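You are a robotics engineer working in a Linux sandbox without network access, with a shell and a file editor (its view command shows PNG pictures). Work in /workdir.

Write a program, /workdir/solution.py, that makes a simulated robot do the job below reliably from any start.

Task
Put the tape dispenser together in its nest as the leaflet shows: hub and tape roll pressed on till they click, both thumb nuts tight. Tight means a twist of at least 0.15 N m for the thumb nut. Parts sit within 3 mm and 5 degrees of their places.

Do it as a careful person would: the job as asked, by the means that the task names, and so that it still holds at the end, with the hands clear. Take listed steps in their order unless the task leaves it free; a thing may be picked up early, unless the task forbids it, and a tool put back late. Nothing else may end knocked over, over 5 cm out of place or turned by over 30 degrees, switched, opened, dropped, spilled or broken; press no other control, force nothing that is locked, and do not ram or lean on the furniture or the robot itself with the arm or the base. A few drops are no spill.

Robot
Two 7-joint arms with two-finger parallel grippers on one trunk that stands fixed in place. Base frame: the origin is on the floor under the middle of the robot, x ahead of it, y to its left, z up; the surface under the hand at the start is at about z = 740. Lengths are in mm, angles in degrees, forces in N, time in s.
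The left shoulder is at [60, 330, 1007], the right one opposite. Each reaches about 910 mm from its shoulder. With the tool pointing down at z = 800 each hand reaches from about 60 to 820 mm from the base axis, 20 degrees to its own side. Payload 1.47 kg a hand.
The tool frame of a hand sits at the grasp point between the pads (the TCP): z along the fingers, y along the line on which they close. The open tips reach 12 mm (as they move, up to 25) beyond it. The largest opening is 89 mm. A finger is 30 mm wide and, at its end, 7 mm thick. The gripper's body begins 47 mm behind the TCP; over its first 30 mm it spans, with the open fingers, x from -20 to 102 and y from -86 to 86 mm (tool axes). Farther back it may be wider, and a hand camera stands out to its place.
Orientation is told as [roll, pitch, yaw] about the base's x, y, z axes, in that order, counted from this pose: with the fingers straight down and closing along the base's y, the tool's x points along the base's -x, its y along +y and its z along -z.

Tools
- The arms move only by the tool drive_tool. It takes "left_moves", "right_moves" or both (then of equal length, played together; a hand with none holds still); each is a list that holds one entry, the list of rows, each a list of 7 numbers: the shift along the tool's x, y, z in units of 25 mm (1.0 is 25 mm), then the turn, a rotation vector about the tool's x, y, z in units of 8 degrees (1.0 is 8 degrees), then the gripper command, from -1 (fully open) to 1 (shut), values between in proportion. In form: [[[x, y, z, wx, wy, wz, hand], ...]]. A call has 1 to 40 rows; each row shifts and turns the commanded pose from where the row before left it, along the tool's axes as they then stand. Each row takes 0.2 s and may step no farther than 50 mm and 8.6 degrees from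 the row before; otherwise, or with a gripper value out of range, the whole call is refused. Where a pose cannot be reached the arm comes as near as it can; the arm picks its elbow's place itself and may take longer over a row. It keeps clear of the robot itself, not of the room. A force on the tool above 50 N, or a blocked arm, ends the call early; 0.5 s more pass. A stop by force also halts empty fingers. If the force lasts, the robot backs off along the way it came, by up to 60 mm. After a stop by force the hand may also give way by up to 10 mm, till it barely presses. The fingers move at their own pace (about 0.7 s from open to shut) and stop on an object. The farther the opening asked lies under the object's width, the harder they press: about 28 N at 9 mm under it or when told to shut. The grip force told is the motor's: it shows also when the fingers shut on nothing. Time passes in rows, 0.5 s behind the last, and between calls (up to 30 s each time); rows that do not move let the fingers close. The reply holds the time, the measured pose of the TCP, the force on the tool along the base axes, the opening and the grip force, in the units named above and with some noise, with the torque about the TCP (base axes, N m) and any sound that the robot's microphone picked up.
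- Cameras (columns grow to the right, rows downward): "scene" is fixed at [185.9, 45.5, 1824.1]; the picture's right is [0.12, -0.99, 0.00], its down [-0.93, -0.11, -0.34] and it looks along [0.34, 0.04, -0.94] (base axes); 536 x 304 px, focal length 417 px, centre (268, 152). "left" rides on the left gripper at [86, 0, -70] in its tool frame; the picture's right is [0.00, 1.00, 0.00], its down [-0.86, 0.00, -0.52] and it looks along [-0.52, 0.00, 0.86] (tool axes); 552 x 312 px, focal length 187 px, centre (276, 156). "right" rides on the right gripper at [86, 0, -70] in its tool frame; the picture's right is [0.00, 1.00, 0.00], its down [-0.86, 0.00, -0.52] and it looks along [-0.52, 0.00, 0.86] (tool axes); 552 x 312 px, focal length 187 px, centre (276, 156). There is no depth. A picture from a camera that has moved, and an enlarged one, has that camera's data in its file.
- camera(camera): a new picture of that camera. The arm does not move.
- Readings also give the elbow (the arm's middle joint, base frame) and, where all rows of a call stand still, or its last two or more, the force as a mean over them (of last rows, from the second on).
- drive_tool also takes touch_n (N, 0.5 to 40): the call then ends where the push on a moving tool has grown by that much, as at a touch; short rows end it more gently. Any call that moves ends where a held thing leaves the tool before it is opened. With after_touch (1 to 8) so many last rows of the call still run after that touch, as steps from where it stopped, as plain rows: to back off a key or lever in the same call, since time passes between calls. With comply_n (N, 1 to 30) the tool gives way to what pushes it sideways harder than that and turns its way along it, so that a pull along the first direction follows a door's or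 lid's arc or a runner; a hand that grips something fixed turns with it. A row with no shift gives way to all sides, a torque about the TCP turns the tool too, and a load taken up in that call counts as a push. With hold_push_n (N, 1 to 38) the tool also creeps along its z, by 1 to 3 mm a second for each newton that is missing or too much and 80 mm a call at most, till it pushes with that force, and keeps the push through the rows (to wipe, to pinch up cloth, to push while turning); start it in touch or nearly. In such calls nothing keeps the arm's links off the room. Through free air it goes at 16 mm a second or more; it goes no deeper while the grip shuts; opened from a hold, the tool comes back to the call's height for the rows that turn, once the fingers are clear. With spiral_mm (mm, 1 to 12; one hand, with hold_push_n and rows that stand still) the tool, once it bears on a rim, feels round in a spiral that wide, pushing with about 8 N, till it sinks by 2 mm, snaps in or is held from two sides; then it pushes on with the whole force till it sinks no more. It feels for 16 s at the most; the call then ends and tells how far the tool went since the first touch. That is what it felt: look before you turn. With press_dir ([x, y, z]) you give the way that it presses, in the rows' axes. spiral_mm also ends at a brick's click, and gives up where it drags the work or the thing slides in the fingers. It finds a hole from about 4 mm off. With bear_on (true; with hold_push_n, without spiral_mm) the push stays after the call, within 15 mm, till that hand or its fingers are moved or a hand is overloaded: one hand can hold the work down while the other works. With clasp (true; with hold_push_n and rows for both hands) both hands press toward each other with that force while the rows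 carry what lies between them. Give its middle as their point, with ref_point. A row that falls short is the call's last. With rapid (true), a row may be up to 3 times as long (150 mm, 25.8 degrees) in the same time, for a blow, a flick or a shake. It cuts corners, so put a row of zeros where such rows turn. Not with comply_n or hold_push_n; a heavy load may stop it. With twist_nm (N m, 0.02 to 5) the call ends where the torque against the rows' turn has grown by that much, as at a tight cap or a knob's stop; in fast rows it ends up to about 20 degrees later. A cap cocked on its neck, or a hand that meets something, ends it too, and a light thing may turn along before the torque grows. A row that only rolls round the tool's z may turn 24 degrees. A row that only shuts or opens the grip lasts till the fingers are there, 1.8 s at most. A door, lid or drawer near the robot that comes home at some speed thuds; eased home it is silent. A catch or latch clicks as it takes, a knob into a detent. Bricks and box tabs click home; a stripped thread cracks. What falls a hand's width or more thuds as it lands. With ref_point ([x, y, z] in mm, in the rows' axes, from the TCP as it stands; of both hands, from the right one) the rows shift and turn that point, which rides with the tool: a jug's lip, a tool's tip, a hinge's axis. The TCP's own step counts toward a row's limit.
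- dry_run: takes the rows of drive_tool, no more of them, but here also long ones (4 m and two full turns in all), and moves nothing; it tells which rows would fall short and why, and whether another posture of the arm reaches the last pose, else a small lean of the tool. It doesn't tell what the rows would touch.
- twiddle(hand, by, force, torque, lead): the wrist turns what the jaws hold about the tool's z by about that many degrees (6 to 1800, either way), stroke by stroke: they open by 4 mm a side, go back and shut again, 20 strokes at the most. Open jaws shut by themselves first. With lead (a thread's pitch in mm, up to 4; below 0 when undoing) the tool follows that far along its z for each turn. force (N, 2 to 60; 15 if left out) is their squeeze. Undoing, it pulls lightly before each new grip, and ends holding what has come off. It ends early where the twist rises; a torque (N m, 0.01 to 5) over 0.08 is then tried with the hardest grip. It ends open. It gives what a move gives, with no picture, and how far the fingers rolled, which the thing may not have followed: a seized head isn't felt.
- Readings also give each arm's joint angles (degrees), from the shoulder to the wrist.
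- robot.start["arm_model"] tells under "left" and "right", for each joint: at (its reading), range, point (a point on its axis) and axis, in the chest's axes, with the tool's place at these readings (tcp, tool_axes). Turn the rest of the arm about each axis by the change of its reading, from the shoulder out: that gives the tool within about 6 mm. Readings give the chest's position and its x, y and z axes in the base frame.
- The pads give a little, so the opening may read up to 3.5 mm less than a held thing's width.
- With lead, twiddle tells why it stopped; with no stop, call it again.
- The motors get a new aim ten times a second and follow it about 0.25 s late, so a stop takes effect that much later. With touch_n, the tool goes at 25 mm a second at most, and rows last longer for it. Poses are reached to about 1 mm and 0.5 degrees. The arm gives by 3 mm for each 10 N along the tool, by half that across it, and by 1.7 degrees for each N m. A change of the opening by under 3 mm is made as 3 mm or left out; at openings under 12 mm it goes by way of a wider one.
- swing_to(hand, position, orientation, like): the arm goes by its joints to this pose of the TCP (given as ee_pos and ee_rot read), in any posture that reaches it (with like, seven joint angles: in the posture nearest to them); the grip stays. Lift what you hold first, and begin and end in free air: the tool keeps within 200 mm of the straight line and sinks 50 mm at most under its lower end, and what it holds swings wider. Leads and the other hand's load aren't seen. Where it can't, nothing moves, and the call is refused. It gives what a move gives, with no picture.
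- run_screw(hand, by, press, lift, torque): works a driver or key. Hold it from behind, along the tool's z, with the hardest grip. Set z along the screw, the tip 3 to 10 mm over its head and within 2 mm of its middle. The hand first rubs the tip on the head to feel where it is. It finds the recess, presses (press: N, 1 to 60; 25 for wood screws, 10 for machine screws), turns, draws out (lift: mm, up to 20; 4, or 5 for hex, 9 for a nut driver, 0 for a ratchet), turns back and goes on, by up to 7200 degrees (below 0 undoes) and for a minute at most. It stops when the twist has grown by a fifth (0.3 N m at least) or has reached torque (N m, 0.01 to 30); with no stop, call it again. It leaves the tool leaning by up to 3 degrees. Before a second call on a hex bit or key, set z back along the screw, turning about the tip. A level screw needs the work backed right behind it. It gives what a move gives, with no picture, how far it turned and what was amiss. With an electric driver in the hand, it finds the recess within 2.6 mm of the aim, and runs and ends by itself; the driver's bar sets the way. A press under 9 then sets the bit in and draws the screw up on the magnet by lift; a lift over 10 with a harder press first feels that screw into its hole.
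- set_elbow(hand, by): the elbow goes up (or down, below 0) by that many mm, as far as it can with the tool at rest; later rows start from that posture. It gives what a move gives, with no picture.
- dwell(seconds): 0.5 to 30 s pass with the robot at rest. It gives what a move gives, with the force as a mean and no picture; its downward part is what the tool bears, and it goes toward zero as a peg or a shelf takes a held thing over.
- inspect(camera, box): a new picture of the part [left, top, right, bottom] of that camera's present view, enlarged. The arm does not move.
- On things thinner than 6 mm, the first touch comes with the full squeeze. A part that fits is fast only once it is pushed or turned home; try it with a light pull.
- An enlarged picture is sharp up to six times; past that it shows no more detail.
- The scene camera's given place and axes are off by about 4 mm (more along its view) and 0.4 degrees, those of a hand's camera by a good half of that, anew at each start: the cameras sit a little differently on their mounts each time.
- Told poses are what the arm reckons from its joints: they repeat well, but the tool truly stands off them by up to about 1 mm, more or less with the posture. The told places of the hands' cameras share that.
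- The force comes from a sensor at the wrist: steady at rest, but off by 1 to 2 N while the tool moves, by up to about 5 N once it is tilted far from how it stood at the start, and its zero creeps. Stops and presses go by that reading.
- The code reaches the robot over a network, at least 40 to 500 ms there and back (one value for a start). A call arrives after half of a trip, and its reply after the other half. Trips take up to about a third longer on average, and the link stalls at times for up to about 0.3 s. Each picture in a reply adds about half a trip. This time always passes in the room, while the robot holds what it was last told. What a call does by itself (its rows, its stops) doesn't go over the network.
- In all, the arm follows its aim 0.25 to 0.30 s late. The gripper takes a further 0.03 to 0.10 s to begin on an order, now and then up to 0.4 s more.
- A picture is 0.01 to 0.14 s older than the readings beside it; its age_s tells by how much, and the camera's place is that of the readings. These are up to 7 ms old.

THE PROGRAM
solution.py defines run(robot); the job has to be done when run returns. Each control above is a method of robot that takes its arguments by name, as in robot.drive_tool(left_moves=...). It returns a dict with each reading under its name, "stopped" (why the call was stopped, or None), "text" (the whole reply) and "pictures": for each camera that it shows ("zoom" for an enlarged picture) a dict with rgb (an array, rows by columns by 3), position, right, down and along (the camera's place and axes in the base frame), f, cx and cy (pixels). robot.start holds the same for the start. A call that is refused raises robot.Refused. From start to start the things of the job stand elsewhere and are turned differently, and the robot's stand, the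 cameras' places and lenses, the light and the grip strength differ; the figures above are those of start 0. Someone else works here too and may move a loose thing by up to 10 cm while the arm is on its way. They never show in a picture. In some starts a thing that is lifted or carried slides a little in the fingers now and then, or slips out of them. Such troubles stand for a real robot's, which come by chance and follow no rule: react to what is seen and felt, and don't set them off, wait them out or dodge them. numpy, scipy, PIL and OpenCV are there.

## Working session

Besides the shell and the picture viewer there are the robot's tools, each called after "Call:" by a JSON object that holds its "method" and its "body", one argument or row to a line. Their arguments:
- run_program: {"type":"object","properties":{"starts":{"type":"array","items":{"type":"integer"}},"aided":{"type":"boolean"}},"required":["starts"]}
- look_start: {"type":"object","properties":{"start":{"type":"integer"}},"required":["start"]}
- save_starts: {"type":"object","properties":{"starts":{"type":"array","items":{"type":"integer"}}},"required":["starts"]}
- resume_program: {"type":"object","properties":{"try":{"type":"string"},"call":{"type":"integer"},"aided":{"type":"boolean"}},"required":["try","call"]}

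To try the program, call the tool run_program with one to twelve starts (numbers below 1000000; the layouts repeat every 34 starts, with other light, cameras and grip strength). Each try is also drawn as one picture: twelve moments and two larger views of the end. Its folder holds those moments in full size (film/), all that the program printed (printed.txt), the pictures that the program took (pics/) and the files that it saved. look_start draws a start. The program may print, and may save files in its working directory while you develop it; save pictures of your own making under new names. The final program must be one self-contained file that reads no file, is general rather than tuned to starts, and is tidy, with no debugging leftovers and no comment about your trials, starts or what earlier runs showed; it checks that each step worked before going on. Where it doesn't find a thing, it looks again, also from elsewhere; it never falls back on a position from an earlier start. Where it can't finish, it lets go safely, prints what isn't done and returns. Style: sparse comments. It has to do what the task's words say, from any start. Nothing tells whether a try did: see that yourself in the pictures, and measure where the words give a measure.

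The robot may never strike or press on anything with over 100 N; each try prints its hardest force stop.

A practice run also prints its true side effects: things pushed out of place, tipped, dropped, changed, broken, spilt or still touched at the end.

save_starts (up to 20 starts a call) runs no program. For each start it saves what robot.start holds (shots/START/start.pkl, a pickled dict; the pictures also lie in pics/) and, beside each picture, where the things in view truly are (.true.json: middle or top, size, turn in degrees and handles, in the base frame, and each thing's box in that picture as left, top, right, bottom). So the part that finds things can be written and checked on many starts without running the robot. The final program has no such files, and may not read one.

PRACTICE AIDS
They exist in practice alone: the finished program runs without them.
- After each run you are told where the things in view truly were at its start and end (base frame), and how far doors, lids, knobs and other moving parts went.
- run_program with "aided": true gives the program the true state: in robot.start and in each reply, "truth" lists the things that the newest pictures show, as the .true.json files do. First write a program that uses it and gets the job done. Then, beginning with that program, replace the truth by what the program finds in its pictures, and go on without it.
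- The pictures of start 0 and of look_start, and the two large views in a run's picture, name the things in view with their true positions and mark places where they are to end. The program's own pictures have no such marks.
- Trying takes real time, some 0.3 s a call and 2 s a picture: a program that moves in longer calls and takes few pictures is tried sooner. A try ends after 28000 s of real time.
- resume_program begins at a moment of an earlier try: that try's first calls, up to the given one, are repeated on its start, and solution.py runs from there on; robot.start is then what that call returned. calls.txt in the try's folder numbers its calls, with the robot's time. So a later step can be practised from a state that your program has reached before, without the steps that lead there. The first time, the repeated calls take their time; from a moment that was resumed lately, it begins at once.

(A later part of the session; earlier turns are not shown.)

```bash
cd /workdir; cat src/e_job.py
```

```text
# ---------------------------------------------------------------- the job

Grip = namedtuple("Grip", "point along width play")
Plan = namedtuple("Plan", "cost arm grip hold opening start goal")


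def cover_grip(angle, radius=53.8, z=41, width=4.7):
    return Grip((*arc(radius, angle, angle, 1, COVER_AXIS)[0], z), angle + 90, width, 5)


# Where the fingertips take each part, the heading of the held faces, their distance and the room to let go.
GRIPS = {FRAME: [Grip((-75.2, 22.5, 33), 51, 5.9, 8)],
         HUB: [Grip((0, 0, 18), 0, 19.5, 8)],
         TAPE: [Grip((0, side * 42, 30), 0, 15, 8) for side in (1, -1)],
         SLEEVE: [Grip((0, 0, 30), 0, 13, 5)],
         ROLLER: [Grip((0, 0, 28), 0, 28, 6)],
         COVER: [cover_grip(angle) for angle in (80, 95, 65, 105, 50)],
         PLATE: [Grip((*RIB_MIDDLE, 5), RIB_HEADING, 12, 8), Grip((*RIB_MIDDLE, 5), RIB_HEADING + 90, 30, 6)],
         NUT: [Grip((0, 0, 2.5), 0, 23, 4)]}
# The grip on a toppled part, and how far past its point a corner of the fingers reaches.
RIGHTING = {SLEEVE: (Grip((0, 0, 28), 0, 13, 5), 4.8), ROLLER: (Grip((0, 0, 28), 0, 28, 6), 12),
            COVER: (cover_grip(30, 54.4, 32, 3.2), 10), NUT: (Grip((0, 0, 2.5), 0, 23, 4), 9.8)}
# Each part with its seat in the frame, in the leaflet's order.
STEPS = [(FRAME, (0, 0, 0)), (HUB, (0, 0, 5.7)), (TAPE, (0, 0, 7.7)), (SLEEVE, (*PIN, 5.7)), (ROLLER, (*STUD_A, 5.7)),
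         (COVER, (*np.negative(COVER_AXIS), 5.7)), (PLATE, (*PLATE_AT, 57)),
         (NUT, (*STUD_A, 60.5)), (NUT, (*STUD_B, 60.5))]
# How far over its seat a part meets its post, and how far over it the fingers let it go.
ENTRY = {FRAME: 5, HUB: 35.5, TAPE: 36, SLEEVE: 49.5, ROLLER: 67.5, COVER: 67.5, PLATE: 16, NUT: 12.5}
RELEASE = {FRAME: 0, HUB: 2, TAPE: 7, SLEEVE: 0, ROLLER: 0, COVER: 10, PLATE: 2, NUT: 7}
CLEAR_Z = TABLE_Z + 12 + STUD_TOP + 15
THREAD = 6  # turns of 1 mm that a thumb nut runs down
TIGHT = 0.18
GOOD_MATCH = 0.5


def plain_holds(grips, both_ways=True):
    """Ways to hold a part from above, as (cost, grip, tool pose in the grips' frame), the cheapest first."""
    found, yaws = [], (0, 180) if both_ways else (0,)
    for (rank, grip), yaw, tilt in product(enumerate(grips), yaws, (0, 10, -10, 20, -20, 28, 36, 44, 52)):
        low = 15 * np.sin(np.radians(tilt))
        T = pointing_down(grip.point, grip.along + yaw, tilt) @ pose((low, 0, -tip_reach(grip.width)))
        found.append((abs(tilt) + 2 * rank * both_ways, grip, raised(T, abs(low) - low ** 2 / 15)))
    return sorted(found, key=lambda hold: hold[0])


def shifting_holds(kind, rest):
    """Holds that move a toppled part as it lies: by its two ends or, if it is round, by its sides."""
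    lying = raised(kind.lying(rest, np.zeros(3), 0), -TABLE_Z)
    found = plain_holds([Grip((0, 0, 1.7), 0, GRIPS[kind][0].width, 6), Grip((0, 0, 1.7), 90, kind.height, 6)])
    if kind is COVER:
        wall, found = apply(lying, [cover_grip(angle).point for angle in (66, 110, 42, 130)]), []
        for slant in (0, 10, -10, 16, -16):  # a hand that leans sideways reaches farther, but one finger bites less
            finger = pose((0, np.sign(slant) * kind.height / 2, tip_reach(kind.height)))
            grips = [Grip((x, 0, 3 + abs(slant) / 5 if slant else max(z - 10, 3)), 0, kind.height, 6)
                     for x, _, z in wall if z > 1.2 * abs(slant)]
            found += [(cost + 6 * abs(slant), grip, T @ finger @ pose(R=turn((slant, 0, 0))) @ inv(finger))
                      for cost, grip, T in plain_holds(grips)]
    return [(cost, grip, inv(lying) @ T) for cost, grip, T in sorted(found, key=lambda hold: hold[0])]


def righting_holds(kind):
    """Slanted holds, with which a hand can have the part both lying and standing."""
    (grip, bite), found = RIGHTING[kind], []
    for yaw, tilt in product((0, 180) if kind.turns else (0,), (-44, -35, -27, 46, 55, 63, 70)):
        ahead = np.sign(tilt) * (bite - 15 * np.cos(np.radians(tilt)))
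        tip = flat_pose(*grip.point, grip.along + yaw) @ pointing_down((ahead, 0, 0), 0, tilt)
        found.append((0, grip, tip @ pose((0, 0, -tip_reach(grip.width)))))
    return found


def upending_holds():
    """Slanted holds that take an upside-down nut with one corner of the fingers, to stand it on its edge."""
    grip = GRIPS[NUT][0]
    return [(0, grip, NUT.flip @ pointing_down((-1, 0, 1.7), 0, tilt) @ pose((15, 0, -tip_reach(grip.width))))
            for tilt in (63, 55)]


def holds(kind, start, goal):
    if upside_down(goal):
        return [(cost, grip, kind.flip @ T) for cost, grip, T in plain_holds(GRIPS[kind], False)]
    if kind is NUT and upside_down(start):
        return upending_holds()
    if toppled(start) and kind in RIGHTING:
        return shifting_holds(kind, kind.rest_at(start)) if toppled(goal) else righting_holds(kind)
    return plain_holds(GRIPS[kind], bool(kind.turns))


def spins(kind, T):
    """The poses in which the part lies just as at T."""
    ends = [T] + [T @ kind.flip] * int(toppled(T) and kind in (SLEEVE, ROLLER))
    return [E @ flat_pose(0, 0, 0, yaw) for E in ends for yaw in range(0, 1 if kind.turns else 360, 15)]


class Thing:
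    def __init__(self, kind, seat=None):
        self.kind, self.seat, self.pose = kind, seat, None
        self.fitted, self.done, self.turned = False, False, 0

    @property
    def middle(self):
        return apply(self.pose, self.kind.middle)

    @property
    def corners(self):
        return apply(self.pose, self.kind.body.corners)


class Job:
    def __init__(self, robot):
        self.setbacks = (Trouble, robot.Refused, ValueError, cv2.error)
        self.arms = [Arm(robot, "left"), Arm(robot, "right")]
        self.parts = [Thing(kind, pose(seat)) for kind, seat in STEPS]
        self.frame, self.cover, self.plate = (thing for thing in self.parts if thing.kind in (FRAME, COVER, PLATE))
        self.nest = Thing(NEST)
        self.things = [self.nest, Thing(REST), *self.parts]
        self.leaflet = np.zeros((0, 3))

    def seat(self, thing):
        in_frame = self.frame.fitted and thing is not self.frame
        return (self.frame.pose if in_frame else self.nest.pose @ FRAME_IN_NEST) @ thing.seat

    def covers(self, *without):
        return [(t.pose, t.kind.body) for t in self.parts if t.fitted and t not in without]

    # ------------------------------------------------------------ getting about

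    def nearest(self, p, bias=40):
        """The arm nearest to p, with a bias for the one at work."""
        return min(self.arms, key=lambda arm: np.linalg.norm(arm.shoulder - p) + bias * same(arm.aim, arm.home))

    @staticmethod
    def aloft(T, gap=OPEN, load=None):
        """T, raised till the hand and the points it carries pass over everything."""
        low = min(lowest(T, gap), np.inf if load is None else apply(T, load)[:, 2].min())
        return raised(T, max(CLEAR_Z - low, 0))

    def travel(self, arm, T):
        """Goes to T over everything on the table, turning the hand well in front of the leaflet."""
        for other in self.arms:
            if other is not arm and T is not arm.home and not np.allclose(other.aim, other.home, atol=5):
                self.travel(other, other.home)
        load = apply(arm.held, arm.load.kind.body.corners) if arm.load else None
        ends = [self.aloft(E, arm.gap, load) for E in (arm.aim, T)]
        limit = self.leaflet[:, 0].min(initial=850) - 90
        inner = []
        if angle_between(T, arm.aim) > 30:
            inner = [pose((min(limit - E[0, 3], 0), 0, 0)) @ E for E in ends]
            erect = [self.aloft(straightened(E), arm.gap, load) for E in inner]
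            inner = [S if tilt_of(E) > 22 and arm.reaches(S) else E for E, S in zip(inner, erect)]
        route = [arm.aim, ends[0], *inner, ends[1], T]
        arm.move(*[B for A, B in zip(route, route[1:-1]) if not (same(A, B) or same(B, T))], T)
        if not arm.load and abs(arm.joints[2]) > 25:
            arm.swing(T)

    # ------------------------------------------------------------ looking

    def scan(self, arm, x, y, height=390):
        """A view down on the table round (x, y), from a place that neither folds nor stretches the arm."""
        for stand in range(int(np.clip(x, 490, 770)), 480, -10):
            T = pointing_down((stand, y, TABLE_Z + height), 0, 15 + heading((height, x - stand)))
            T = T @ pose(-arm.eye[:3, 3])
            if T[0, 3] < 600 or arm.reaches(T):
                break
        self.travel(arm, T)
        return arm.look(apply(T @ arm.eye, [(0, -72, 100), (0, 8, 100)]))

    def spot(self, views):
        """Updates the loose things that show in the views."""
        loose = [thing for thing in self.things if not thing.fitted]
        found = [(quality, kind, T, view.camera[:3, 3]) for kind in KINDS if any(t.kind is kind for t in loose)
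                 for view in views for quality, T in detect(view, kind) if quality > GOOD_MATCH]
        known = [thing for thing in self.things if thing.fitted]
        for quality, kind, T, eye in sorted(found, key=lambda f: -f[0]):
            points = apply(T, kind.patch.corners[::4])
            if any(t.kind.body.hit(apply(inv(t.pose), eye), apply(inv(t.pose), points), 1.3).mean() > 0.6
                   for t in known if t.kind.colour != "wood" or kind.colour == "wood"):
                continue
            middle = apply(T, kind.middle)
            twice = distance_to([t.middle for t in known if t.kind is kind], middle) < kind.radius
            if twice or behind(self.leaflet, eye, middle) or abs(middle[1]) > 640:
                continue
            moves = [(25 if t.pose is None else np.linalg.norm(t.middle - middle), k)
                     for k, t in enumerate(loose) if t.kind is kind]
            if moves and (min(moves)[0] <= 25 or (quality > 0.7 and min(moves)[0] < 130)):
                known.append(loose.pop(min(moves)[1]))
                known[-1].pose = T
                note("spot", kind.name, quality, T)

    def survey(self):
        """Finds the nest, the leaflet and the parts, and how each camera sits."""
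        views = [self.scan(arm, x, y * arm.sign) for arm in self.arms
                 for x, y in ((410, 300), (590, 300), (750, 300), (720 if arm.sign > 0 else 450, 0))]
        self.leaflet = find_leaflet(views)
        for x, y in ((600, 0), (530, -100), (670, -100), (670, 120), (530, 120)):
            views.append(self.scan(self.arms[y <= 0], x, y))
            quality, nest = max((f for view in views for f in detect(view, NEST)), key=lambda f: f[0], default=(0, 0))
            if quality > GOOD_MATCH:
                break
        else:
            raise Trouble("the nest was not found")
        self.nest.pose, self.nest.fitted = nest, True
        for arm in self.arms[::-1]:
            away, close = self.nest.middle - arm.shoulder, []
            x, y, _ = self.nest.middle - unit(away * (1, 1, 0)) * max(np.hypot(*away[:2]) - 650, 0)
            for roll, height in ((90, 250), (90, 150), (0, 150), (-90, 150), (-90, 250)):
                self.travel(arm, pointing_down((x, y, TABLE_Z + height), heading(away) + roll))
                close.append(arm.look(self.nest.corners))
            self.nest.pose = calibrate(arm.mount, self.nest.pose, close)
            note("calibrated", arm.side, arm.mount, self.nest.pose, np.mean([agreement(NEST.marks, self.nest.pose, view) for view in close]))
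            if np.mean([agreement(NEST.marks, self.nest.pose, view) for view in close]) < GOOD_MATCH:
                arm.mount[:] = 0
                raise Trouble(f"the {arm.side} camera does not make out the nest")
        self.spot(views)
        note("survey", self.leaflet.min(0, initial=9999), self.leaflet.max(0, initial=0), views=views, items=[(t.pose, t.kind) for t in self.things if t.pose is not None])

    def views_of(self, p, radius, covers=()):
        """Up to three views, from places well apart, down on what lies round the point p."""
        arm, options, eyes, views = self.nearest(p), [], [], []
        for x, y, roll, tilt in product(range(-200, 121, 40), range(-120, 121, 40), (0, 60, -60), (15, 30, 45)):
            eye = np.array([p[0] + x, p[1] + y, TABLE_Z + 250])
            T = pointing_down(eye, heading(eye - arm.shoulder) + roll, tilt) @ pose(-arm.eye[:3, 3])
            u, v, w = apply(inv(T @ arm.eye), p)
            if abs(u) < w and -0.55 * w < v < 0.1 * w:
                options.append((np.hypot(x, y) + abs(roll) + 2 * tilt, eye, T))
        for _, eye, T in sorted(options, key=lambda option: option[0]):
            if len(eyes) < 3 and distance_to(eyes, eye) > 75 and self.rate(arm, T, OPEN, self.leaflet, 10):
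                self.travel(arm, T)
                eyes.append(eye)
                views.append(arm.look(p + grid((radius, radius), (radius, radius))[:, :3], covers))
        return views

    def examine(self, kind, T):
        """Looks closely whether a part lies at about T. Gives the quality and its pose."""
        views = self.views_of(apply(T, kind.middle), kind.radius + 5)
        if len(views) < 2:
            return 0, T
        quality, T = fit_freely(kind, T, views)
        note("examine", kind.name, quality, T, views=views, items=[(T, kind)])
        return quality, T

    def search(self, thing, near):
        """Looks for a part from one place after another, starting nearest to where it was."""
        kind, seat, thing.pose = thing.kind, self.seat(thing), None
        others = [(t.pose, t.kind.body) for t in self.parts if t.pose is not None and t.kind.colour == kind.colour]
        others += [(self.nest.pose, Shape((12, 17, *RIM)))] * (kind.colour == "grey")
        places = [(x, y) for x in (380, 510, 640, 770, 890) for y in range(-450, 451, 100)]
        views, tried, best = [], [], (0, None)
        guesses = [(1, raised(seat, 6))] if distance_to(near, seat[:3, 3]) < 60 else []
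        for x, y in sorted(places, key=lambda p: np.hypot(*(p - near[:2]))):
            views.append(self.scan(self.arms[int(y + 110 * np.sign(near[1]) < 0)], x, y, 350))
            self.spot(views[-1:])
            note("search", kind.name, x, y, views=views[-1:], items=[(t.pose, t.kind) for t in self.things if t.pose is not None])
            guesses += detect_fallen(views, kind, others, self.leaflet)
            guesses += [] if thing.pose is None else [(0.9, thing.pose)]
            thing.pose, enough = None, max(0.75 - 0.01 * len(views), 0.55)
            for quality, T in sorted(guesses, key=lambda guess: -guess[0]):
                fresh = distance_to(tried, apply(T, kind.middle)) > 4
                if fresh and best[0] < enough and quality > max(0.7 - 0.05 * len(views), 0.35):
                    tried.append(apply(T, kind.middle))
                    best = max(best, self.examine(kind, T), key=lambda found: found[0])
            quality, T = best
            if quality >= enough:
                off, slack = (inv(seat) @ T)[:3, 3], 20 if kind in (HUB, TAPE, NUT) else 2
                thing.fitted = np.hypot(*off[:2]) < 2 and off[2] < slack and lean(T) < 2 and not kind.turns
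< truncated lines 267-493 >
...art, which takes it to its seat or to a free spot on the way there. Where no hand
        gets at it, a neighbour is moved instead. Tells whether the part was moved."""
        goal = raised(self.seat(thing), RELEASE[thing.kind])
        plan = not (aside or toppled(thing.pose)) and self.plan(thing, thing.pose, [goal])
        relay = (not plan or plan.cost > 33 or lean(thing.pose) > 20) and self.relay(thing, goal)
        plan = relay or plan
        if not plan:
            near = [t for t in self.parts if t is not thing and not t.fitted and t.pose is not None
                    and distance_to(t.corners, thing.middle) < 80]
            if aside or not near:
                raise Trouble(f"no hand can take the {thing.kind.name}")
            self.persist(lambda t: self.bring(t, True), min(near, key=lambda t: distance_to(t.corners, thing.middle)))
            return False
        note("plan", thing.kind.name, "relay" if relay else "", plan.cost, plan.arm.side, plan.grip.along, tilt_of(plan.hold), plan.opening, plan.goal)
        if not self.sight(thing, plan):
            return False
        self.pick(thing, plan)
        if relay:
            self.set_down(plan.arm, plan.goal)
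            if np.allclose(plan.goal[2, :3], ON_END[2]):
                self.search(thing, thing.middle)
        else:
            self.insert(thing, plan)
            self.rise(thing)
        return True

    # ------------------------------------------------------------ driving home

    def stances(self, thing, tip, gap, step=15):
        """For each arm and heading, the cost and the pose of an upright hand with its fingertips at `tip`."""
        points = self.obstacles(thing, tip)
        for arm in self.arms:
            ahead = heading(tip - arm.shoulder)
            poses = [pointing_down(tip + tip_reach(gap) * UP, ahead + roll) for roll in range(-135, 136, step)]
            yield arm, [(self.rate(arm, T, gap, points, 2, 40), T) for T in poses]

    def press_home(self, thing):
        kind = thing.kind
        gap = 0 if kind is HUB else OPEN
        top = apply(thing.pose, UP * kind.height)
        options = [(cost + np.linalg.norm(T - arm.aim) / 100, arm, T)
                   for arm, rated in self.stances(thing, top, gap) for cost, T in rated if cost]
        if not options:
            raise Lost(f"no hand can press the {kind.name}")
        _, arm, T = min(options, key=lambda option: option[0])

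        def clicked():
            return any(sound in a.heard for a in self.arms for sound in ("snap", "click"))

        self.travel(arm, self.aloft(T))
        arm.jaws(gap)
        arm.settle(raised(T, 24))
        if arm.feel(-32 * UP, 4, 3):
            raise Trouble(f"the {kind.name} is not where it was put")
        note("top", arm.tool[2, 3] - T[2, 3])
        arm.press(clicked)
        note("pressed", clicked(), arm.tool[2, 3] - T[2, 3])
        self.let_go(arm)
        if not clicked():
            raise Trouble(f"the {kind.name} has not clicked")

    def seated(self):
        """Measures where the assembled dispenser is. Tells whether it sits in the nest."""
        views = self.views_of(self.nest.middle, 135)
        nest, _ = fit(NEST.marks, self.nest.pose, views, (1, 1, 1, 0, 0, 0.2))
        T, _ = fit(ASSEMBLED_MARKS[1:], raised(self.seat(self.frame), 2), views, (9, 9, 3, 0, 0, 0), 3,
                   tries=grid((60, 1.5), (60, 1.5)))
        T = max((T @ flat_pose(0, 0, 0, yaw) for yaw in range(-100, 100)),
                key=lambda F: sum(agreement(ASSEMBLED_MARKS[:1], F, view) for view in views))
        T, match = fit(ASSEMBLED_MARKS, T, views, (2, 2, 2, 1, 1, 2))
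        off = np.abs(apply(inv(nest @ FRAME_IN_NEST) @ T, FRAME.body.corners) - FRAME.body.corners).max()
        note("seated", inv(self.nest.pose) @ nest, inv(nest @ FRAME_IN_NEST) @ T, off, match, views=views, shapes=[(T, s.source) for s, _ in ASSEMBLED_MARKS])
        if match.mean() < GOOD_MATCH - 0.1:
            raise Trouble("the dispenser was not found")
        for thing in self.parts:
            if thing.fitted:
                thing.pose = (self.seat(self.frame) if off < 2.8 else T) @ thing.seat
        return off < 2.8

    def reseat(self, plate):
        """Tells whether the dispenser sits in the nest. If it rides on the rim, it is set back by the plate's rib."""
        if self.seated():
            return True
        plan = self.plan(plate, plate.pose, [self.seat(self.frame) @ plate.seat])
        if not plan:
            raise Trouble("no hand can put the dispenser back into its nest")
        arm = plan.arm
        note("plan", "dispenser", plan.cost, plan.arm.side, plan.grip.along, tilt_of(plan.hold), plan.opening, plan.goal)
        self.travel(arm, self.aloft(plan.start @ plan.hold))
        self.pick(plate, plan)
        arm.load, home = None, plan.goal @ inv(arm.held)
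        arm.settle(raised(home, 7))
        arm.feel(-9 * UP, 8, 2.5)
        note("down", inv(home) @ arm.tool, arm.force)
        if arm.tool[2, 3] > home[2, 3] + 2:
            arm.spiral()
            note("spiral", inv(home) @ arm.tool, arm.force)
        self.let_go(arm, plan.grip.play)
        return False

    def tighten(self, nut):
        """Runs the nut down in strokes that keep the fingers clear of the plate's rib, till it is tight."""
        if nut.turned:
            self.persist(self.reseat, self.plate)
            self.rise(nut)
        grip = GRIPS[NUT][0]
        gap = grip.width + grip.play
        arcs = [(arm, [T for _, T in run]) for arm, rated in self.stances(nut, apply(nut.pose, 4 * UP), gap, 3)
                for free, run in groupby(rated, lambda r: bool(r[0])) if free]
        arm, arc_poses = max(arcs, key=lambda a: min(len(a[1]), 49) - abs(a[0].roll(a[1][len(a[1]) // 2])) / 100
                             - np.linalg.norm(a[1][0] - a[0].aim) / 200)
        middle, stroke = arc_poses[len(arc_poses) // 2], min(3 * (len(arc_poses) - 1), 144)
        self.travel(arm, self.aloft(middle))
        first = middle @ flat_pose(0, 0, 0, -stroke / 2)

        def thread_left():
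            return max(THREAD - nut.turned / 360, 0)

        def twist(angle, step, torque, push=0):
            """One stroke. Tells whether it met that torque."""
            nonlocal first
            unloaded = arm.force
            if push:
                arm.bear(push)
                note("bear", arm.tool[:3, 3] - first[:3, 3], arm.force - unloaded)
            arm.jaws(0)
            free = arm.play([arm.aim @ flat_pose(0, 0, a / 360, a) for a in steps(0, angle, step)], twist_nm=torque)
            angle = turn_vector(first[:3, :3].T @ arm.tool[:3, :3])[2]
            nut.turned += angle
            note("stroke", nut.turned, angle, free, arm.force - unloaded, arm.gap, arm.heard)
            if abs(arm.gap - grip.width) > 3 or not (free or "torque" in arm.stopped):
                raise Trouble("the thumb nut has jumped")
            if free and not push:
                first = pose(0.1 * np.clip(arm.force - unloaded, -3, 3) * (1, 1, 0)) @ first
            arm.jaws(gap)
            arm.play([raised(first, thread_left()) @ flat_pose(0, 0, 0, a) for a in steps(angle, 0, 22)])
            arm.aim = raised(arm.aim, 0.5 * (arm.tool - arm.aim)[2, 3])
            return not free

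        arm.asked_gap = gap + 2
        arm.settle(raised(first, 20))
        if not arm.feel((thread_left() - 20) * UP):
            raise Trouble("the fingers met something at the thumb nut")
        limit, stiff = max(nut.turned + 180, (THREAD + 0.5) * 360), False
        while nut.turned < limit and not stiff:
            stiff = twist(stroke, 23 if thread_left() > 1 else 6, 0.12) and twist(30, 2, TIGHT)
        if stiff and nut is self.parts[-1]:
            # This nut draws the plate askew and jams on it, unless a fingertip holds the plate level.
            first = min((pointing_down(first[:3, 3], heading(nut.pose[:, 0]) + yaw) for yaw in (82, -98)),
                        key=lambda T: abs(arm.roll(T)))
            arm.move(first)
            stalls = []
            while len(stalls) < 20 and stalls[-3:] != [True] * 3:
                stalls.append(twist(24, 2, 0.3, 9))
        for _ in range(2 * stiff):
            twist(40, 2, 0.5)
        tight = stiff and twist(30, 2, TIGHT)
        self.let_go(arm)
        if not (tight and self.seated() and (self.rise(nut) < 2 or thread_left() < 0.5)):
            raise Trouble("the thumb nut does not get tight")

    def cover_angle(self, cover, arm):
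        """How far the cover, which swings freely on its stud, stands out from its place."""
        above = apply(self.seat(cover), (0, 0, 150))
        self.travel(arm, pointing_down(above, heading(above - arm.shoulder)) @ pose((-50, 0, 0)))
        self.sight_seat(cover, arm)
        seat = self.seat(cover)
        view = arm.look(apply(seat, COVER.body.corners), self.covers(self.frame, cover))
        T, _ = fit([(face(50, COVER_WALL), PLAIN)], seat, [view], (0.3, 0.3, 0.3, 0, 0, 4), 1,
                   seat @ pose((*COVER_EYE, 0)), grid(0, 0, 0, 0, 0, (8, 0.4)))
        note("cover", inv(seat) @ T, _, views=[view], shapes=[(T, face(50, COVER_WALL).source)])
        return heading((inv(seat) @ T)[:, 0])

    def nudge(self, cover, arm, angle, goal, gap=50):
        """Swings the cover from one angle to another with one pad: inward by its back, outward by its free end."""
        at, middle, yaw = (45, (56 - gap / 2, 0), 90) if angle > 0 else (22.5, (64.9 - 0.9 * angle, gap / 2), 0)
        eye = pose((*COVER_EYE, 0))
        hand = inv(eye) @ flat_pose(*COVER_AXIS, 44 + tip_reach(gap), at) @ pointing_down((*middle, 0), yaw)
        touch, end = (self.seat(cover) @ eye @ flat_pose(0, 0, 0, a) @ hand for a in (angle, goal))
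        run_up, spin = touch[:3, :3] @ (2.5, 4, 0), flat_pose(0, 0, 0, 180 * (abs(arm.roll(end)) > 90))
        arm.asked_gap = gap
        self.travel(arm, self.aloft(pose(run_up) @ touch @ spin, gap))
        arm.settle(pose(run_up + 11 * UP) @ touch @ spin)
        arm.feel(-11 * UP, 6)
        note("nudge down", inv(touch @ spin) @ arm.tool, arm.force)
        if arm.tool[2, 3] < touch[2, 3] + 3.5:
            arm.play(arm.line(arm.aim, touch @ spin, 2) + arm.line(touch @ spin, end @ spin, 1), touch_n=10)
            note("nudge", inv(end @ spin) @ arm.tool, arm.force)
            arm.withdraw(run_up)
        self.let_go(arm)

    def align_cover(self, cover):
        arm, goals = self.nearest(apply(cover.pose, cover_grip(45).point), 0), [0, 0]
        angle = self.cover_angle(cover, arm)
        for _ in range(4):
            if abs(angle) < 1.2:
                return
            inward = int(angle > 0)
            self.nudge(cover, arm, angle, goals[inward])
            angle = self.cover_angle(cover, arm)
            goals[inward] -= np.clip(angle, -1, 1)
        raise Trouble("the palm cover stands askew")

    # ------------------------------------------------------------ the whole

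    def recover(self):
        """Frees the hands after a setback; a part that is still held goes back to where it lay."""
        for arm in self.arms:
            if not (arm.load and arm.gap < 1):
                arm.balked.append(arm.tool)
            if arm.load and arm.gap > 1:
                arm.withdraw(10 * UP)
                self.set_down(arm, arm.load.pose)
            elif arm.load:
                arm.load.pose = arm.tool @ arm.held
            self.let_go(arm)

    def persist(self, step, thing):
        """Repeats a step on a part till it is through, finding the part anew after each setback."""
        near, setback, history = self.nest.middle, None, []
        for _ in range(16):
            try:
                if setback:
                    self.recover()
                if thing.pose is not None:
                    near = thing.middle
                if not thing.fitted and (setback or thing.pose is None):
                    setback = None
                    self.search(thing, near)
                    near = thing.middle
                if step(thing):
                    return
            except self.setbacks as trouble:
                note("TROUBLE", trouble, "" if isinstance(trouble, Trouble) else _tb.format_exc())
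                setback = trouble
                history.append(str(trouble))
                if history.count(history[-1]) > 3:
                    break
        raise Lost(setback or f"the {thing.kind.name} could not be taken")

    def clear_away(self, thing):
        """Takes a part out of the room that the dispenser needs."""
        room = Shape((0, 90, grown(FRAME_OUTLINE, 16)))
        points = apply(inv(self.seat(self.frame)) @ thing.pose, thing.kind.body.points)
        thing.fitted = False
        if not room.hit(1e4 * UP, points, 1).any():
            return True
        self.bring(thing, aside=True)
        return False

    def install(self, thing):
        if not thing.fitted:
            self.bring(thing)
        if thing.fitted:
            finish = {HUB: self.press_home, TAPE: self.press_home, COVER: self.align_cover, NUT: self.tighten}
            if thing.kind in finish:
                finish[thing.kind](thing)
            for arm in self.arms:
                arm.heard = ""
            thing.done = True
        return thing.done

    def begin(self):
        for arm in self.arms:
            y = arm.sign * np.clip(arm.sign * arm.tool[1, 3], 300, 450)
            arm.move(pose((400, y, TABLE_Z + 320), arm.tool[:3, :3]))
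        for arm in self.arms:
            arm.swing(arm.home)
        self.survey()

    def do(self):
        try:
            self.begin()
        except self.setbacks:
            note("TROUBLE", _tb.format_exc())
            self.begin()
        for thing in self.parts[1:]:
            if thing.pose is not None or thing.kind is not NUT:  # a nut can lie hidden under the plate
                self.persist(self.clear_away, thing)
        for thing in self.parts:
            self.persist(self.install, thing)
        self.cover.done = False  # tightening can shake it out of place
        self.persist(self.install, self.cover)

    def park(self):
        """Puts down what is still held and takes the hands away."""
        for arm in sorted(self.arms, key=lambda a: not a.load):
            try:
                if arm.load:
                    self.recover()
                self.let_go(arm)
                self.travel(arm, arm.home)
            except self.setbacks as trouble:
                print(f"The {arm.side} arm is not parked: {trouble}.")


def run(robot):
    job = Job(robot)
    try:
        job.do()
    except (Lost, *job.setbacks) as trouble:
        note("Lost:", trouble)
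        print(f"Stopped: {trouble}.")
    job.park()
    left = [thing.kind.name for thing in job.parts if not thing.done]
    print(f"Not done: {', '.join(left)}." if left else "The dispenser is assembled.")
```

```bash
cd /workdir; sed -n 262,497p src/e_job.py
```

```text
                    best = max(best, self.examine(kind, T), key=lambda found: found[0])
            quality, T = best
            if quality >= enough:
                off, slack = (inv(seat) @ T)[:3, 3], 20 if kind in (HUB, TAPE, NUT) else 2
                thing.fitted = np.hypot(*off[:2]) < 2 and off[2] < slack and lean(T) < 2 and not kind.turns
                thing.pose = seat if thing.fitted else T
                return
        raise Trouble(f"the {kind.name} was not found")

    def sight(self, thing, plan):
        """Measures a part from over its grasp. Tells whether the plan still holds."""
        arm, kind = plan.arm, thing.kind
        over = self.aloft(plan.start @ plan.hold)
        aside = pose(-60 * unit(over[:3, 0] * (1, 1, 0))) @ over
        if not self.rate(arm, aside, OPEN, self.leaflet, 10):
            aside = pose(-50 * unit((over[:3, 3] - arm.shoulder) * (1, 1, 0))) @ over
        views = []
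        for T in (aside, over):
            self.travel(arm, T)
            views.append(arm.look(thing.corners))
        wide = arm.look()
        tilt = 8 if kind is PLATE or 1 < lean(plan.start) % 90 < 89 else 0
        spread = (6, 6, 4 if tilt else 1.5, tilt, tilt, 5 if kind.turns or toppled(plan.start) else 0)
        T, match = fit(kind.marks_at(plan.start), plan.start, views, spread, 4, pose(thing.middle),
                       grid((8, 0.8), (8, 0.8), (3, 1.5)))
        note("sight", kind.name, T, inv(plan.start) @ T, match, views=views + [wide], items=[(T, kind)])
        self.spot([wide])
        T = raised(T, max(kind.sunk(T), 0))
        if kind is NUT and not toppled(T) and agreement(NUT_COLLAR, T, views[1]) > 0.2:
            T = T @ kind.flip
        thing.pose = T if match.min() > GOOD_MATCH - 0.1 * toppled(T) else None
        points = self.obstacles(thing, T[:3, 3])
        return thing.pose is T and self.rate(arm, T @ plan.hold, plan.opening, points, 0.5, CLEAR_Z - T[2, 3])

    def in_hand(self, arm):
        """Measures how the held part lies in the fingers, where it is likelier to slide than to swivel."""
        kind, expected = arm.load.kind, arm.tool @ arm.held
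        if arm.gap < 1:
            raise Trouble(f"the {kind.name} slipped out")
        view, needed = arm.look(apply(expected, kind.body.corners)), GOOD_MATCH - 0.1
        for swivel, tries in ((0.4, grid(0, (1.5, 0.75), (12, 0.6))), (1.5, grid((3, 1), (1, 1), (18, 1), 0, (20, 2)))):
            T, (match,) = fit(kind.marks_at(expected), expected, [view], (0.6, 1, 2, 0.5, swivel, 1), 2,
                              arm.tool @ pose((0, 0, 17)), tries)
            if match > needed:
                note("in hand", pose((0, 0, -17)) @ inv(arm.tool) @ T @ inv(expected) @ arm.tool @ pose((0, 0, 17)), match, arm.gap, views=[view], items=[(T, kind)], held=arm.held, tool=arm.tool)
                arm.held, needed = inv(arm.tool) @ T, match + 0.06

    def sight_seat(self, thing, arm):
        """Measures, from where the hand is now, the nest and the frame in it."""
        covers = self.covers(self.frame) + ([(arm.tool @ arm.held, thing.kind.body)] if arm.load else [])
        view = arm.look(self.nest.corners, covers + self.covers())
        nest, (match,) = fit(NEST.marks, self.nest.pose, [view], (1, 1, 0, 0, 0, 0.2))
        note("nest", inv(self.nest.pose) @ nest, match)
        if match > GOOD_MATCH:
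            self.nest.pose = nest
        if not self.frame.fitted:
            return
        view.covers[1:], T = covers, self.nest.pose @ FRAME_IN_NEST
        self.frame.pose, _ = fit(NESTED_FRAME_MARKS, T, [view], (0.5, 0.5, 0, 0, 0, 0.3), 1, T @ pose(FRAME.middle),
                                 grid((1, 0.5), (1, 0.5)))
        note("frame", inv(T) @ self.frame.pose, _, views=[view], items=[(self.frame.pose, FRAME)])

    # ------------------------------------------------------------ planning

    def obstacles(self, without, near):
        points = np.vstack([self.leaflet] + [apply(t.pose, t.kind.body.points) for t in self.things
                                             if t is not without and t.pose is not None])
        distance = np.linalg.norm(points[:, :2] - near[:2], axis=1)
        return points[distance < 130 + 1.3 * (points[:, 2] - TABLE_Z)]

    @staticmethod
    def rate(arm, T, gap, points, least=0.5, lift=0):
        """The cost of having the hand at T and `lift` over it, or None where it can't be."""
        if tilt_of(T) > 72 or not (arm.reaches(T) and arm.reaches(raised(T, lift))):
            return None
        room = clearance(T, gap, points[points[:, 2] > lowest(T, gap) - 10])
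        balks = sum(angle_between(T, B) < 20 and distance_to(B[:3, 3], T[:3, 3]) < 70 for B in arm.balked)
        cost = (arm.roll(T) / 100) ** 2 + max(tilt_of(T) - 40, 0) / 5 + 12 / min(room + 1, 10) + 10 * balks
        return cost if room > least else None

    def plan(self, thing, start, goals):
        """The cheapest way to take the part from `start` to one of the goals, or None."""
        kind, best = thing.kind, None
        here = self.obstacles(thing, start[:3, 3])
        there = [self.obstacles(thing, goal[:3, 3]) for goal in goals]

        def ways(arm, hold, place, gap, points):
            return [(cost, gap, T) for T in spins(kind, place)
                    if (cost := self.rate(arm, T @ hold, gap, points, 0.5, CLEAR_Z - T[2, 3]))]

        for (cost, grip, hold), arm in product(holds(kind, start, goals[0]), self.arms):
            if best and best.cost < cost + 2.4:
                break
            picks = [(c + extra, gap, T) for extra, spare in ((0, 18), (3, 7))
                     for c, gap, T in ways(arm, hold, start, grip.width + spare, here)]
            puts = picks and [way for goal, points in zip(goals, there)
                              for way in ways(arm, hold, goal, grip.width + grip.play, points)]
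            if puts:
                pick, put = (min(options, key=lambda way: way[0]) for options in (picks, puts))
                if not best or cost + pick[0] + put[0] < best.cost:
                    best = Plan(cost + pick[0] + put[0], arm, grip, hold, pick[1], pick[2], put[2])
        return best

    def relay(self, thing, goal):
        """A plan that puts the part on a free spot from which it gets on: standing if that can be, else lying.
        An arched cover is tipped over its end, from where it rolls onto its back."""
        kind = thing.kind
        taken = np.vstack([apply(t.pose, t.kind.body.points) for t in self.things if t.pose is not None])
        places = [np.array([x, y, TABLE_Z]) for x in range(380, 740, 40) for y in range(-360, 361, 40)]
        places = [place for place in places if distance_to(taken, place) > max(kind.radius + 10, 40)]
        centre = (450, 0.5 * thing.middle[1] * toppled(thing.pose))
        places = sorted(places, key=lambda p: distance_to(p, centre) - min(distance_to(taken, p), 120))[:10]
        lifts = (0, 3, 6, 12) if kind is NUT and toppled(thing.pose) else (0,)
        rests = kind.rests[:1 + toppled(thing.pose)] + [ON_HEAD] * int(kind is NUT and upside_down(thing.pose))
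        if kind.rest_at(thing.pose) is ARCHED:
            rests = [ON_END, ARCHED]

        def lays(k, place):
            yaws = range(0, 360, 90) if k else range(0, kind.turns or 1, 45)
            return [kind.lying(rests[k], place, yaw) for yaw in yaws]

        for (k, rest), place in product(enumerate(rests), places):
            puts, onward = lays(k, place), [raised(T, min(lifts[-1], 6)) for T in lays(k - 1, place)] if k else [goal]
            for lift, T in product(lifts, puts):
                first = self.plan(thing, thing.pose, [raised(T, lift)])
                if first and rest is ON_END:
                    if distance_to(taken, place + 50 * T[:3, 1]) > 60:
                        return first
                elif first and (second := self.plan(thing, T, onward)) and (second.cost < 25 or rest is ARCHED):
                    return first
        return None

    # ------------------------------------------------------------ handling

    def pick(self, thing, plan):
        arm, kind = plan.arm, thing.kind
        grasp = thing.pose @ plan.hold
        way = thing.pose[:3, 2] * (kind.height - plan.grip.point[2] + 8)
        if toppled(thing.pose):
            way = 35 * unit(UP - grasp[2, 1] * grasp[:3, 1])
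        arm.asked_gap = plan.opening
        arm.settle(pose(way) @ grasp)
        if not arm.feel(-way):
            short = np.linalg.norm(arm.tool[:3, 3] - grasp[:3, 3])
            if short > 3:
                raise Trouble(f"the fingers met something at the {kind.name}")
            arm.move(raised(arm.aim, 0.7))
        arm.jaws(0)
        if abs(arm.gap - plan.grip.width) > 2.5:
            arm.jaws(plan.opening)
            raise Trouble(f"the fingers missed the {kind.name}")
        x, _, z = (inv(arm.tool) @ grasp)[:3, 3]
        arm.load, arm.held, arm.heard = thing, pose((x, 0, z)) @ inv(plan.hold), ""
        note("closed", arm.gap, inv(arm.tool) @ grasp)
        arm.move(pose(12 * unit(way)) @ arm.aim, stride=8)

    def carry(self, arm, goal):
        """Takes the held part over a goal and looks how it lies in the fingers."""
        self.travel(arm, self.aloft(goal @ inv(arm.held), arm.gap, apply(arm.held, arm.load.kind.body.corners)))
        self.in_hand(arm)

    @staticmethod
    def let_go(arm, play=5):
        if arm.asked_gap == 0 and arm.gap > 1:
            arm.jaws(arm.gap + play)
        arm.load = None
        if lowest(arm.tool, arm.gap) < CLEAR_Z - 2:
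            arm.withdraw(UP * (CLEAR_Z - lowest(arm.tool, arm.gap)))
        if arm.asked_gap < OPEN or arm.gap < OPEN - 5:
            arm.jaws(OPEN)

    def set_down(self, arm, goal):
        thing = arm.load
        self.carry(arm, goal)
        if arm.play(arm.line(arm.aim, raised(goal, 6) @ inv(arm.held)), touch_n=6):
            arm.feel(-10 * UP, 3, 1.5)
        self.let_go(arm, 10)
        thing.pose = raised(goal, thing.kind.sunk(goal))

    def insert(self, thing, plan):
        arm, kind = plan.arm, thing.kind
        spin = pose(R=(inv(self.seat(thing)) @ plan.goal)[:3, :3])

        def tool_at(height):
            return raised(self.seat(thing) @ spin, height) @ inv(arm.held)

        def height():
            return (arm.tool @ arm.held)[2, 3] - self.seat(thing)[2, 3]

        self.carry(arm, plan.goal)
        end = RELEASE[kind] - (0 if kind is TAPE else 2)
        for attempt in range(4):
            arm.lower(tool_at(ENTRY[kind] + 15))
            self.sight_seat(thing, arm)
            self.in_hand(arm)
            arm.settle(tool_at(ENTRY[kind] + 2.5))
            for force in (4, 8):
                arm.feel(UP * (end - height()), force, 2.5)
                note("down", inv(self.seat(thing) @ spin) @ arm.tool @ arm.held, arm.force)
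                if not RELEASE[kind] + 3 < height() < ENTRY[kind] - 3:
                    break
            if height() > RELEASE[kind] + 3 and (attempt or height() < ENTRY[kind] - 0.5):
                arm.spiral()
                note("spiral", inv(self.seat(thing) @ spin) @ arm.tool @ arm.held, arm.force)
            if height() < RELEASE[kind] + 3 or (kind in (HUB, TAPE) and height() < 20):
                return self.let_go(arm, plan.grip.play)
            arm.withdraw(UP * (ENTRY[kind] + 8 - height()))
        raise Trouble(f"the {kind.name} does not go on")

    def rise(self, thing):
        """Looks how far over its seat a part lies. A part that isn't there counts as loose again."""
        kind, seat = thing.kind, self.seat(thing)
        marks = NESTED_FRAME_MARKS if kind is FRAME else kind.marks
        pivot = seat @ pose((*COVER_EYE, 0)) if kind is COVER else seat
        above = apply(seat, kind.middle + 120 * UP)
        for elsewhere in (False, True):
            arm = self.nearest(above, 0 if elsewhere else 1000)
            if elsewhere:
                self.travel(arm, pointing_down(above, heading(above - arm.shoulder)) @ pose((60, 0, 0)))
            view = arm.look(apply(seat, kind.body.corners), self.covers(self.frame, thing))
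            T, (match,) = fit(marks, seat, [view], (0.5, 0.5, 4, 0.2, 0.2, 3 if kind.turns else 0), 3, pivot,
                              grid((1, 1), (1, 1), (20, 1), 0, 0, (6, 1.5) if kind is COVER else 0))
            note("confirm", inv(seat) @ T, match, views=[view], items=[(T, kind)])
            if match > GOOD_MATCH - 0.15:
                thing.fitted = True
                thing.pose = flat_pose(*T[:2, 3], seat[2, 3], heading(T[:, 0])) if kind is FRAME else seat
                return T[2, 3] - seat[2, 3]
        thing.fitted, thing.turned = False, 0
        raise Trouble(f"the {kind.name} is not at its seat")

    def bring(self, thing, aside=False):
        """One pick of the part, which takes it to its seat or to a free spot on the way there. Where no hand
        gets at it, a neighbour is moved instead. Tells whether the part was moved."""
        goal = raised(self.seat(thing), RELEASE[thing.kind])
        plan = not (aside or toppled(thing.pose)) and self.plan(thing, thing.pose, [goal])
        relay = (not plan or plan.cost > 33 or lean(thing.pose) > 20) and self.relay(thing, goal)
```

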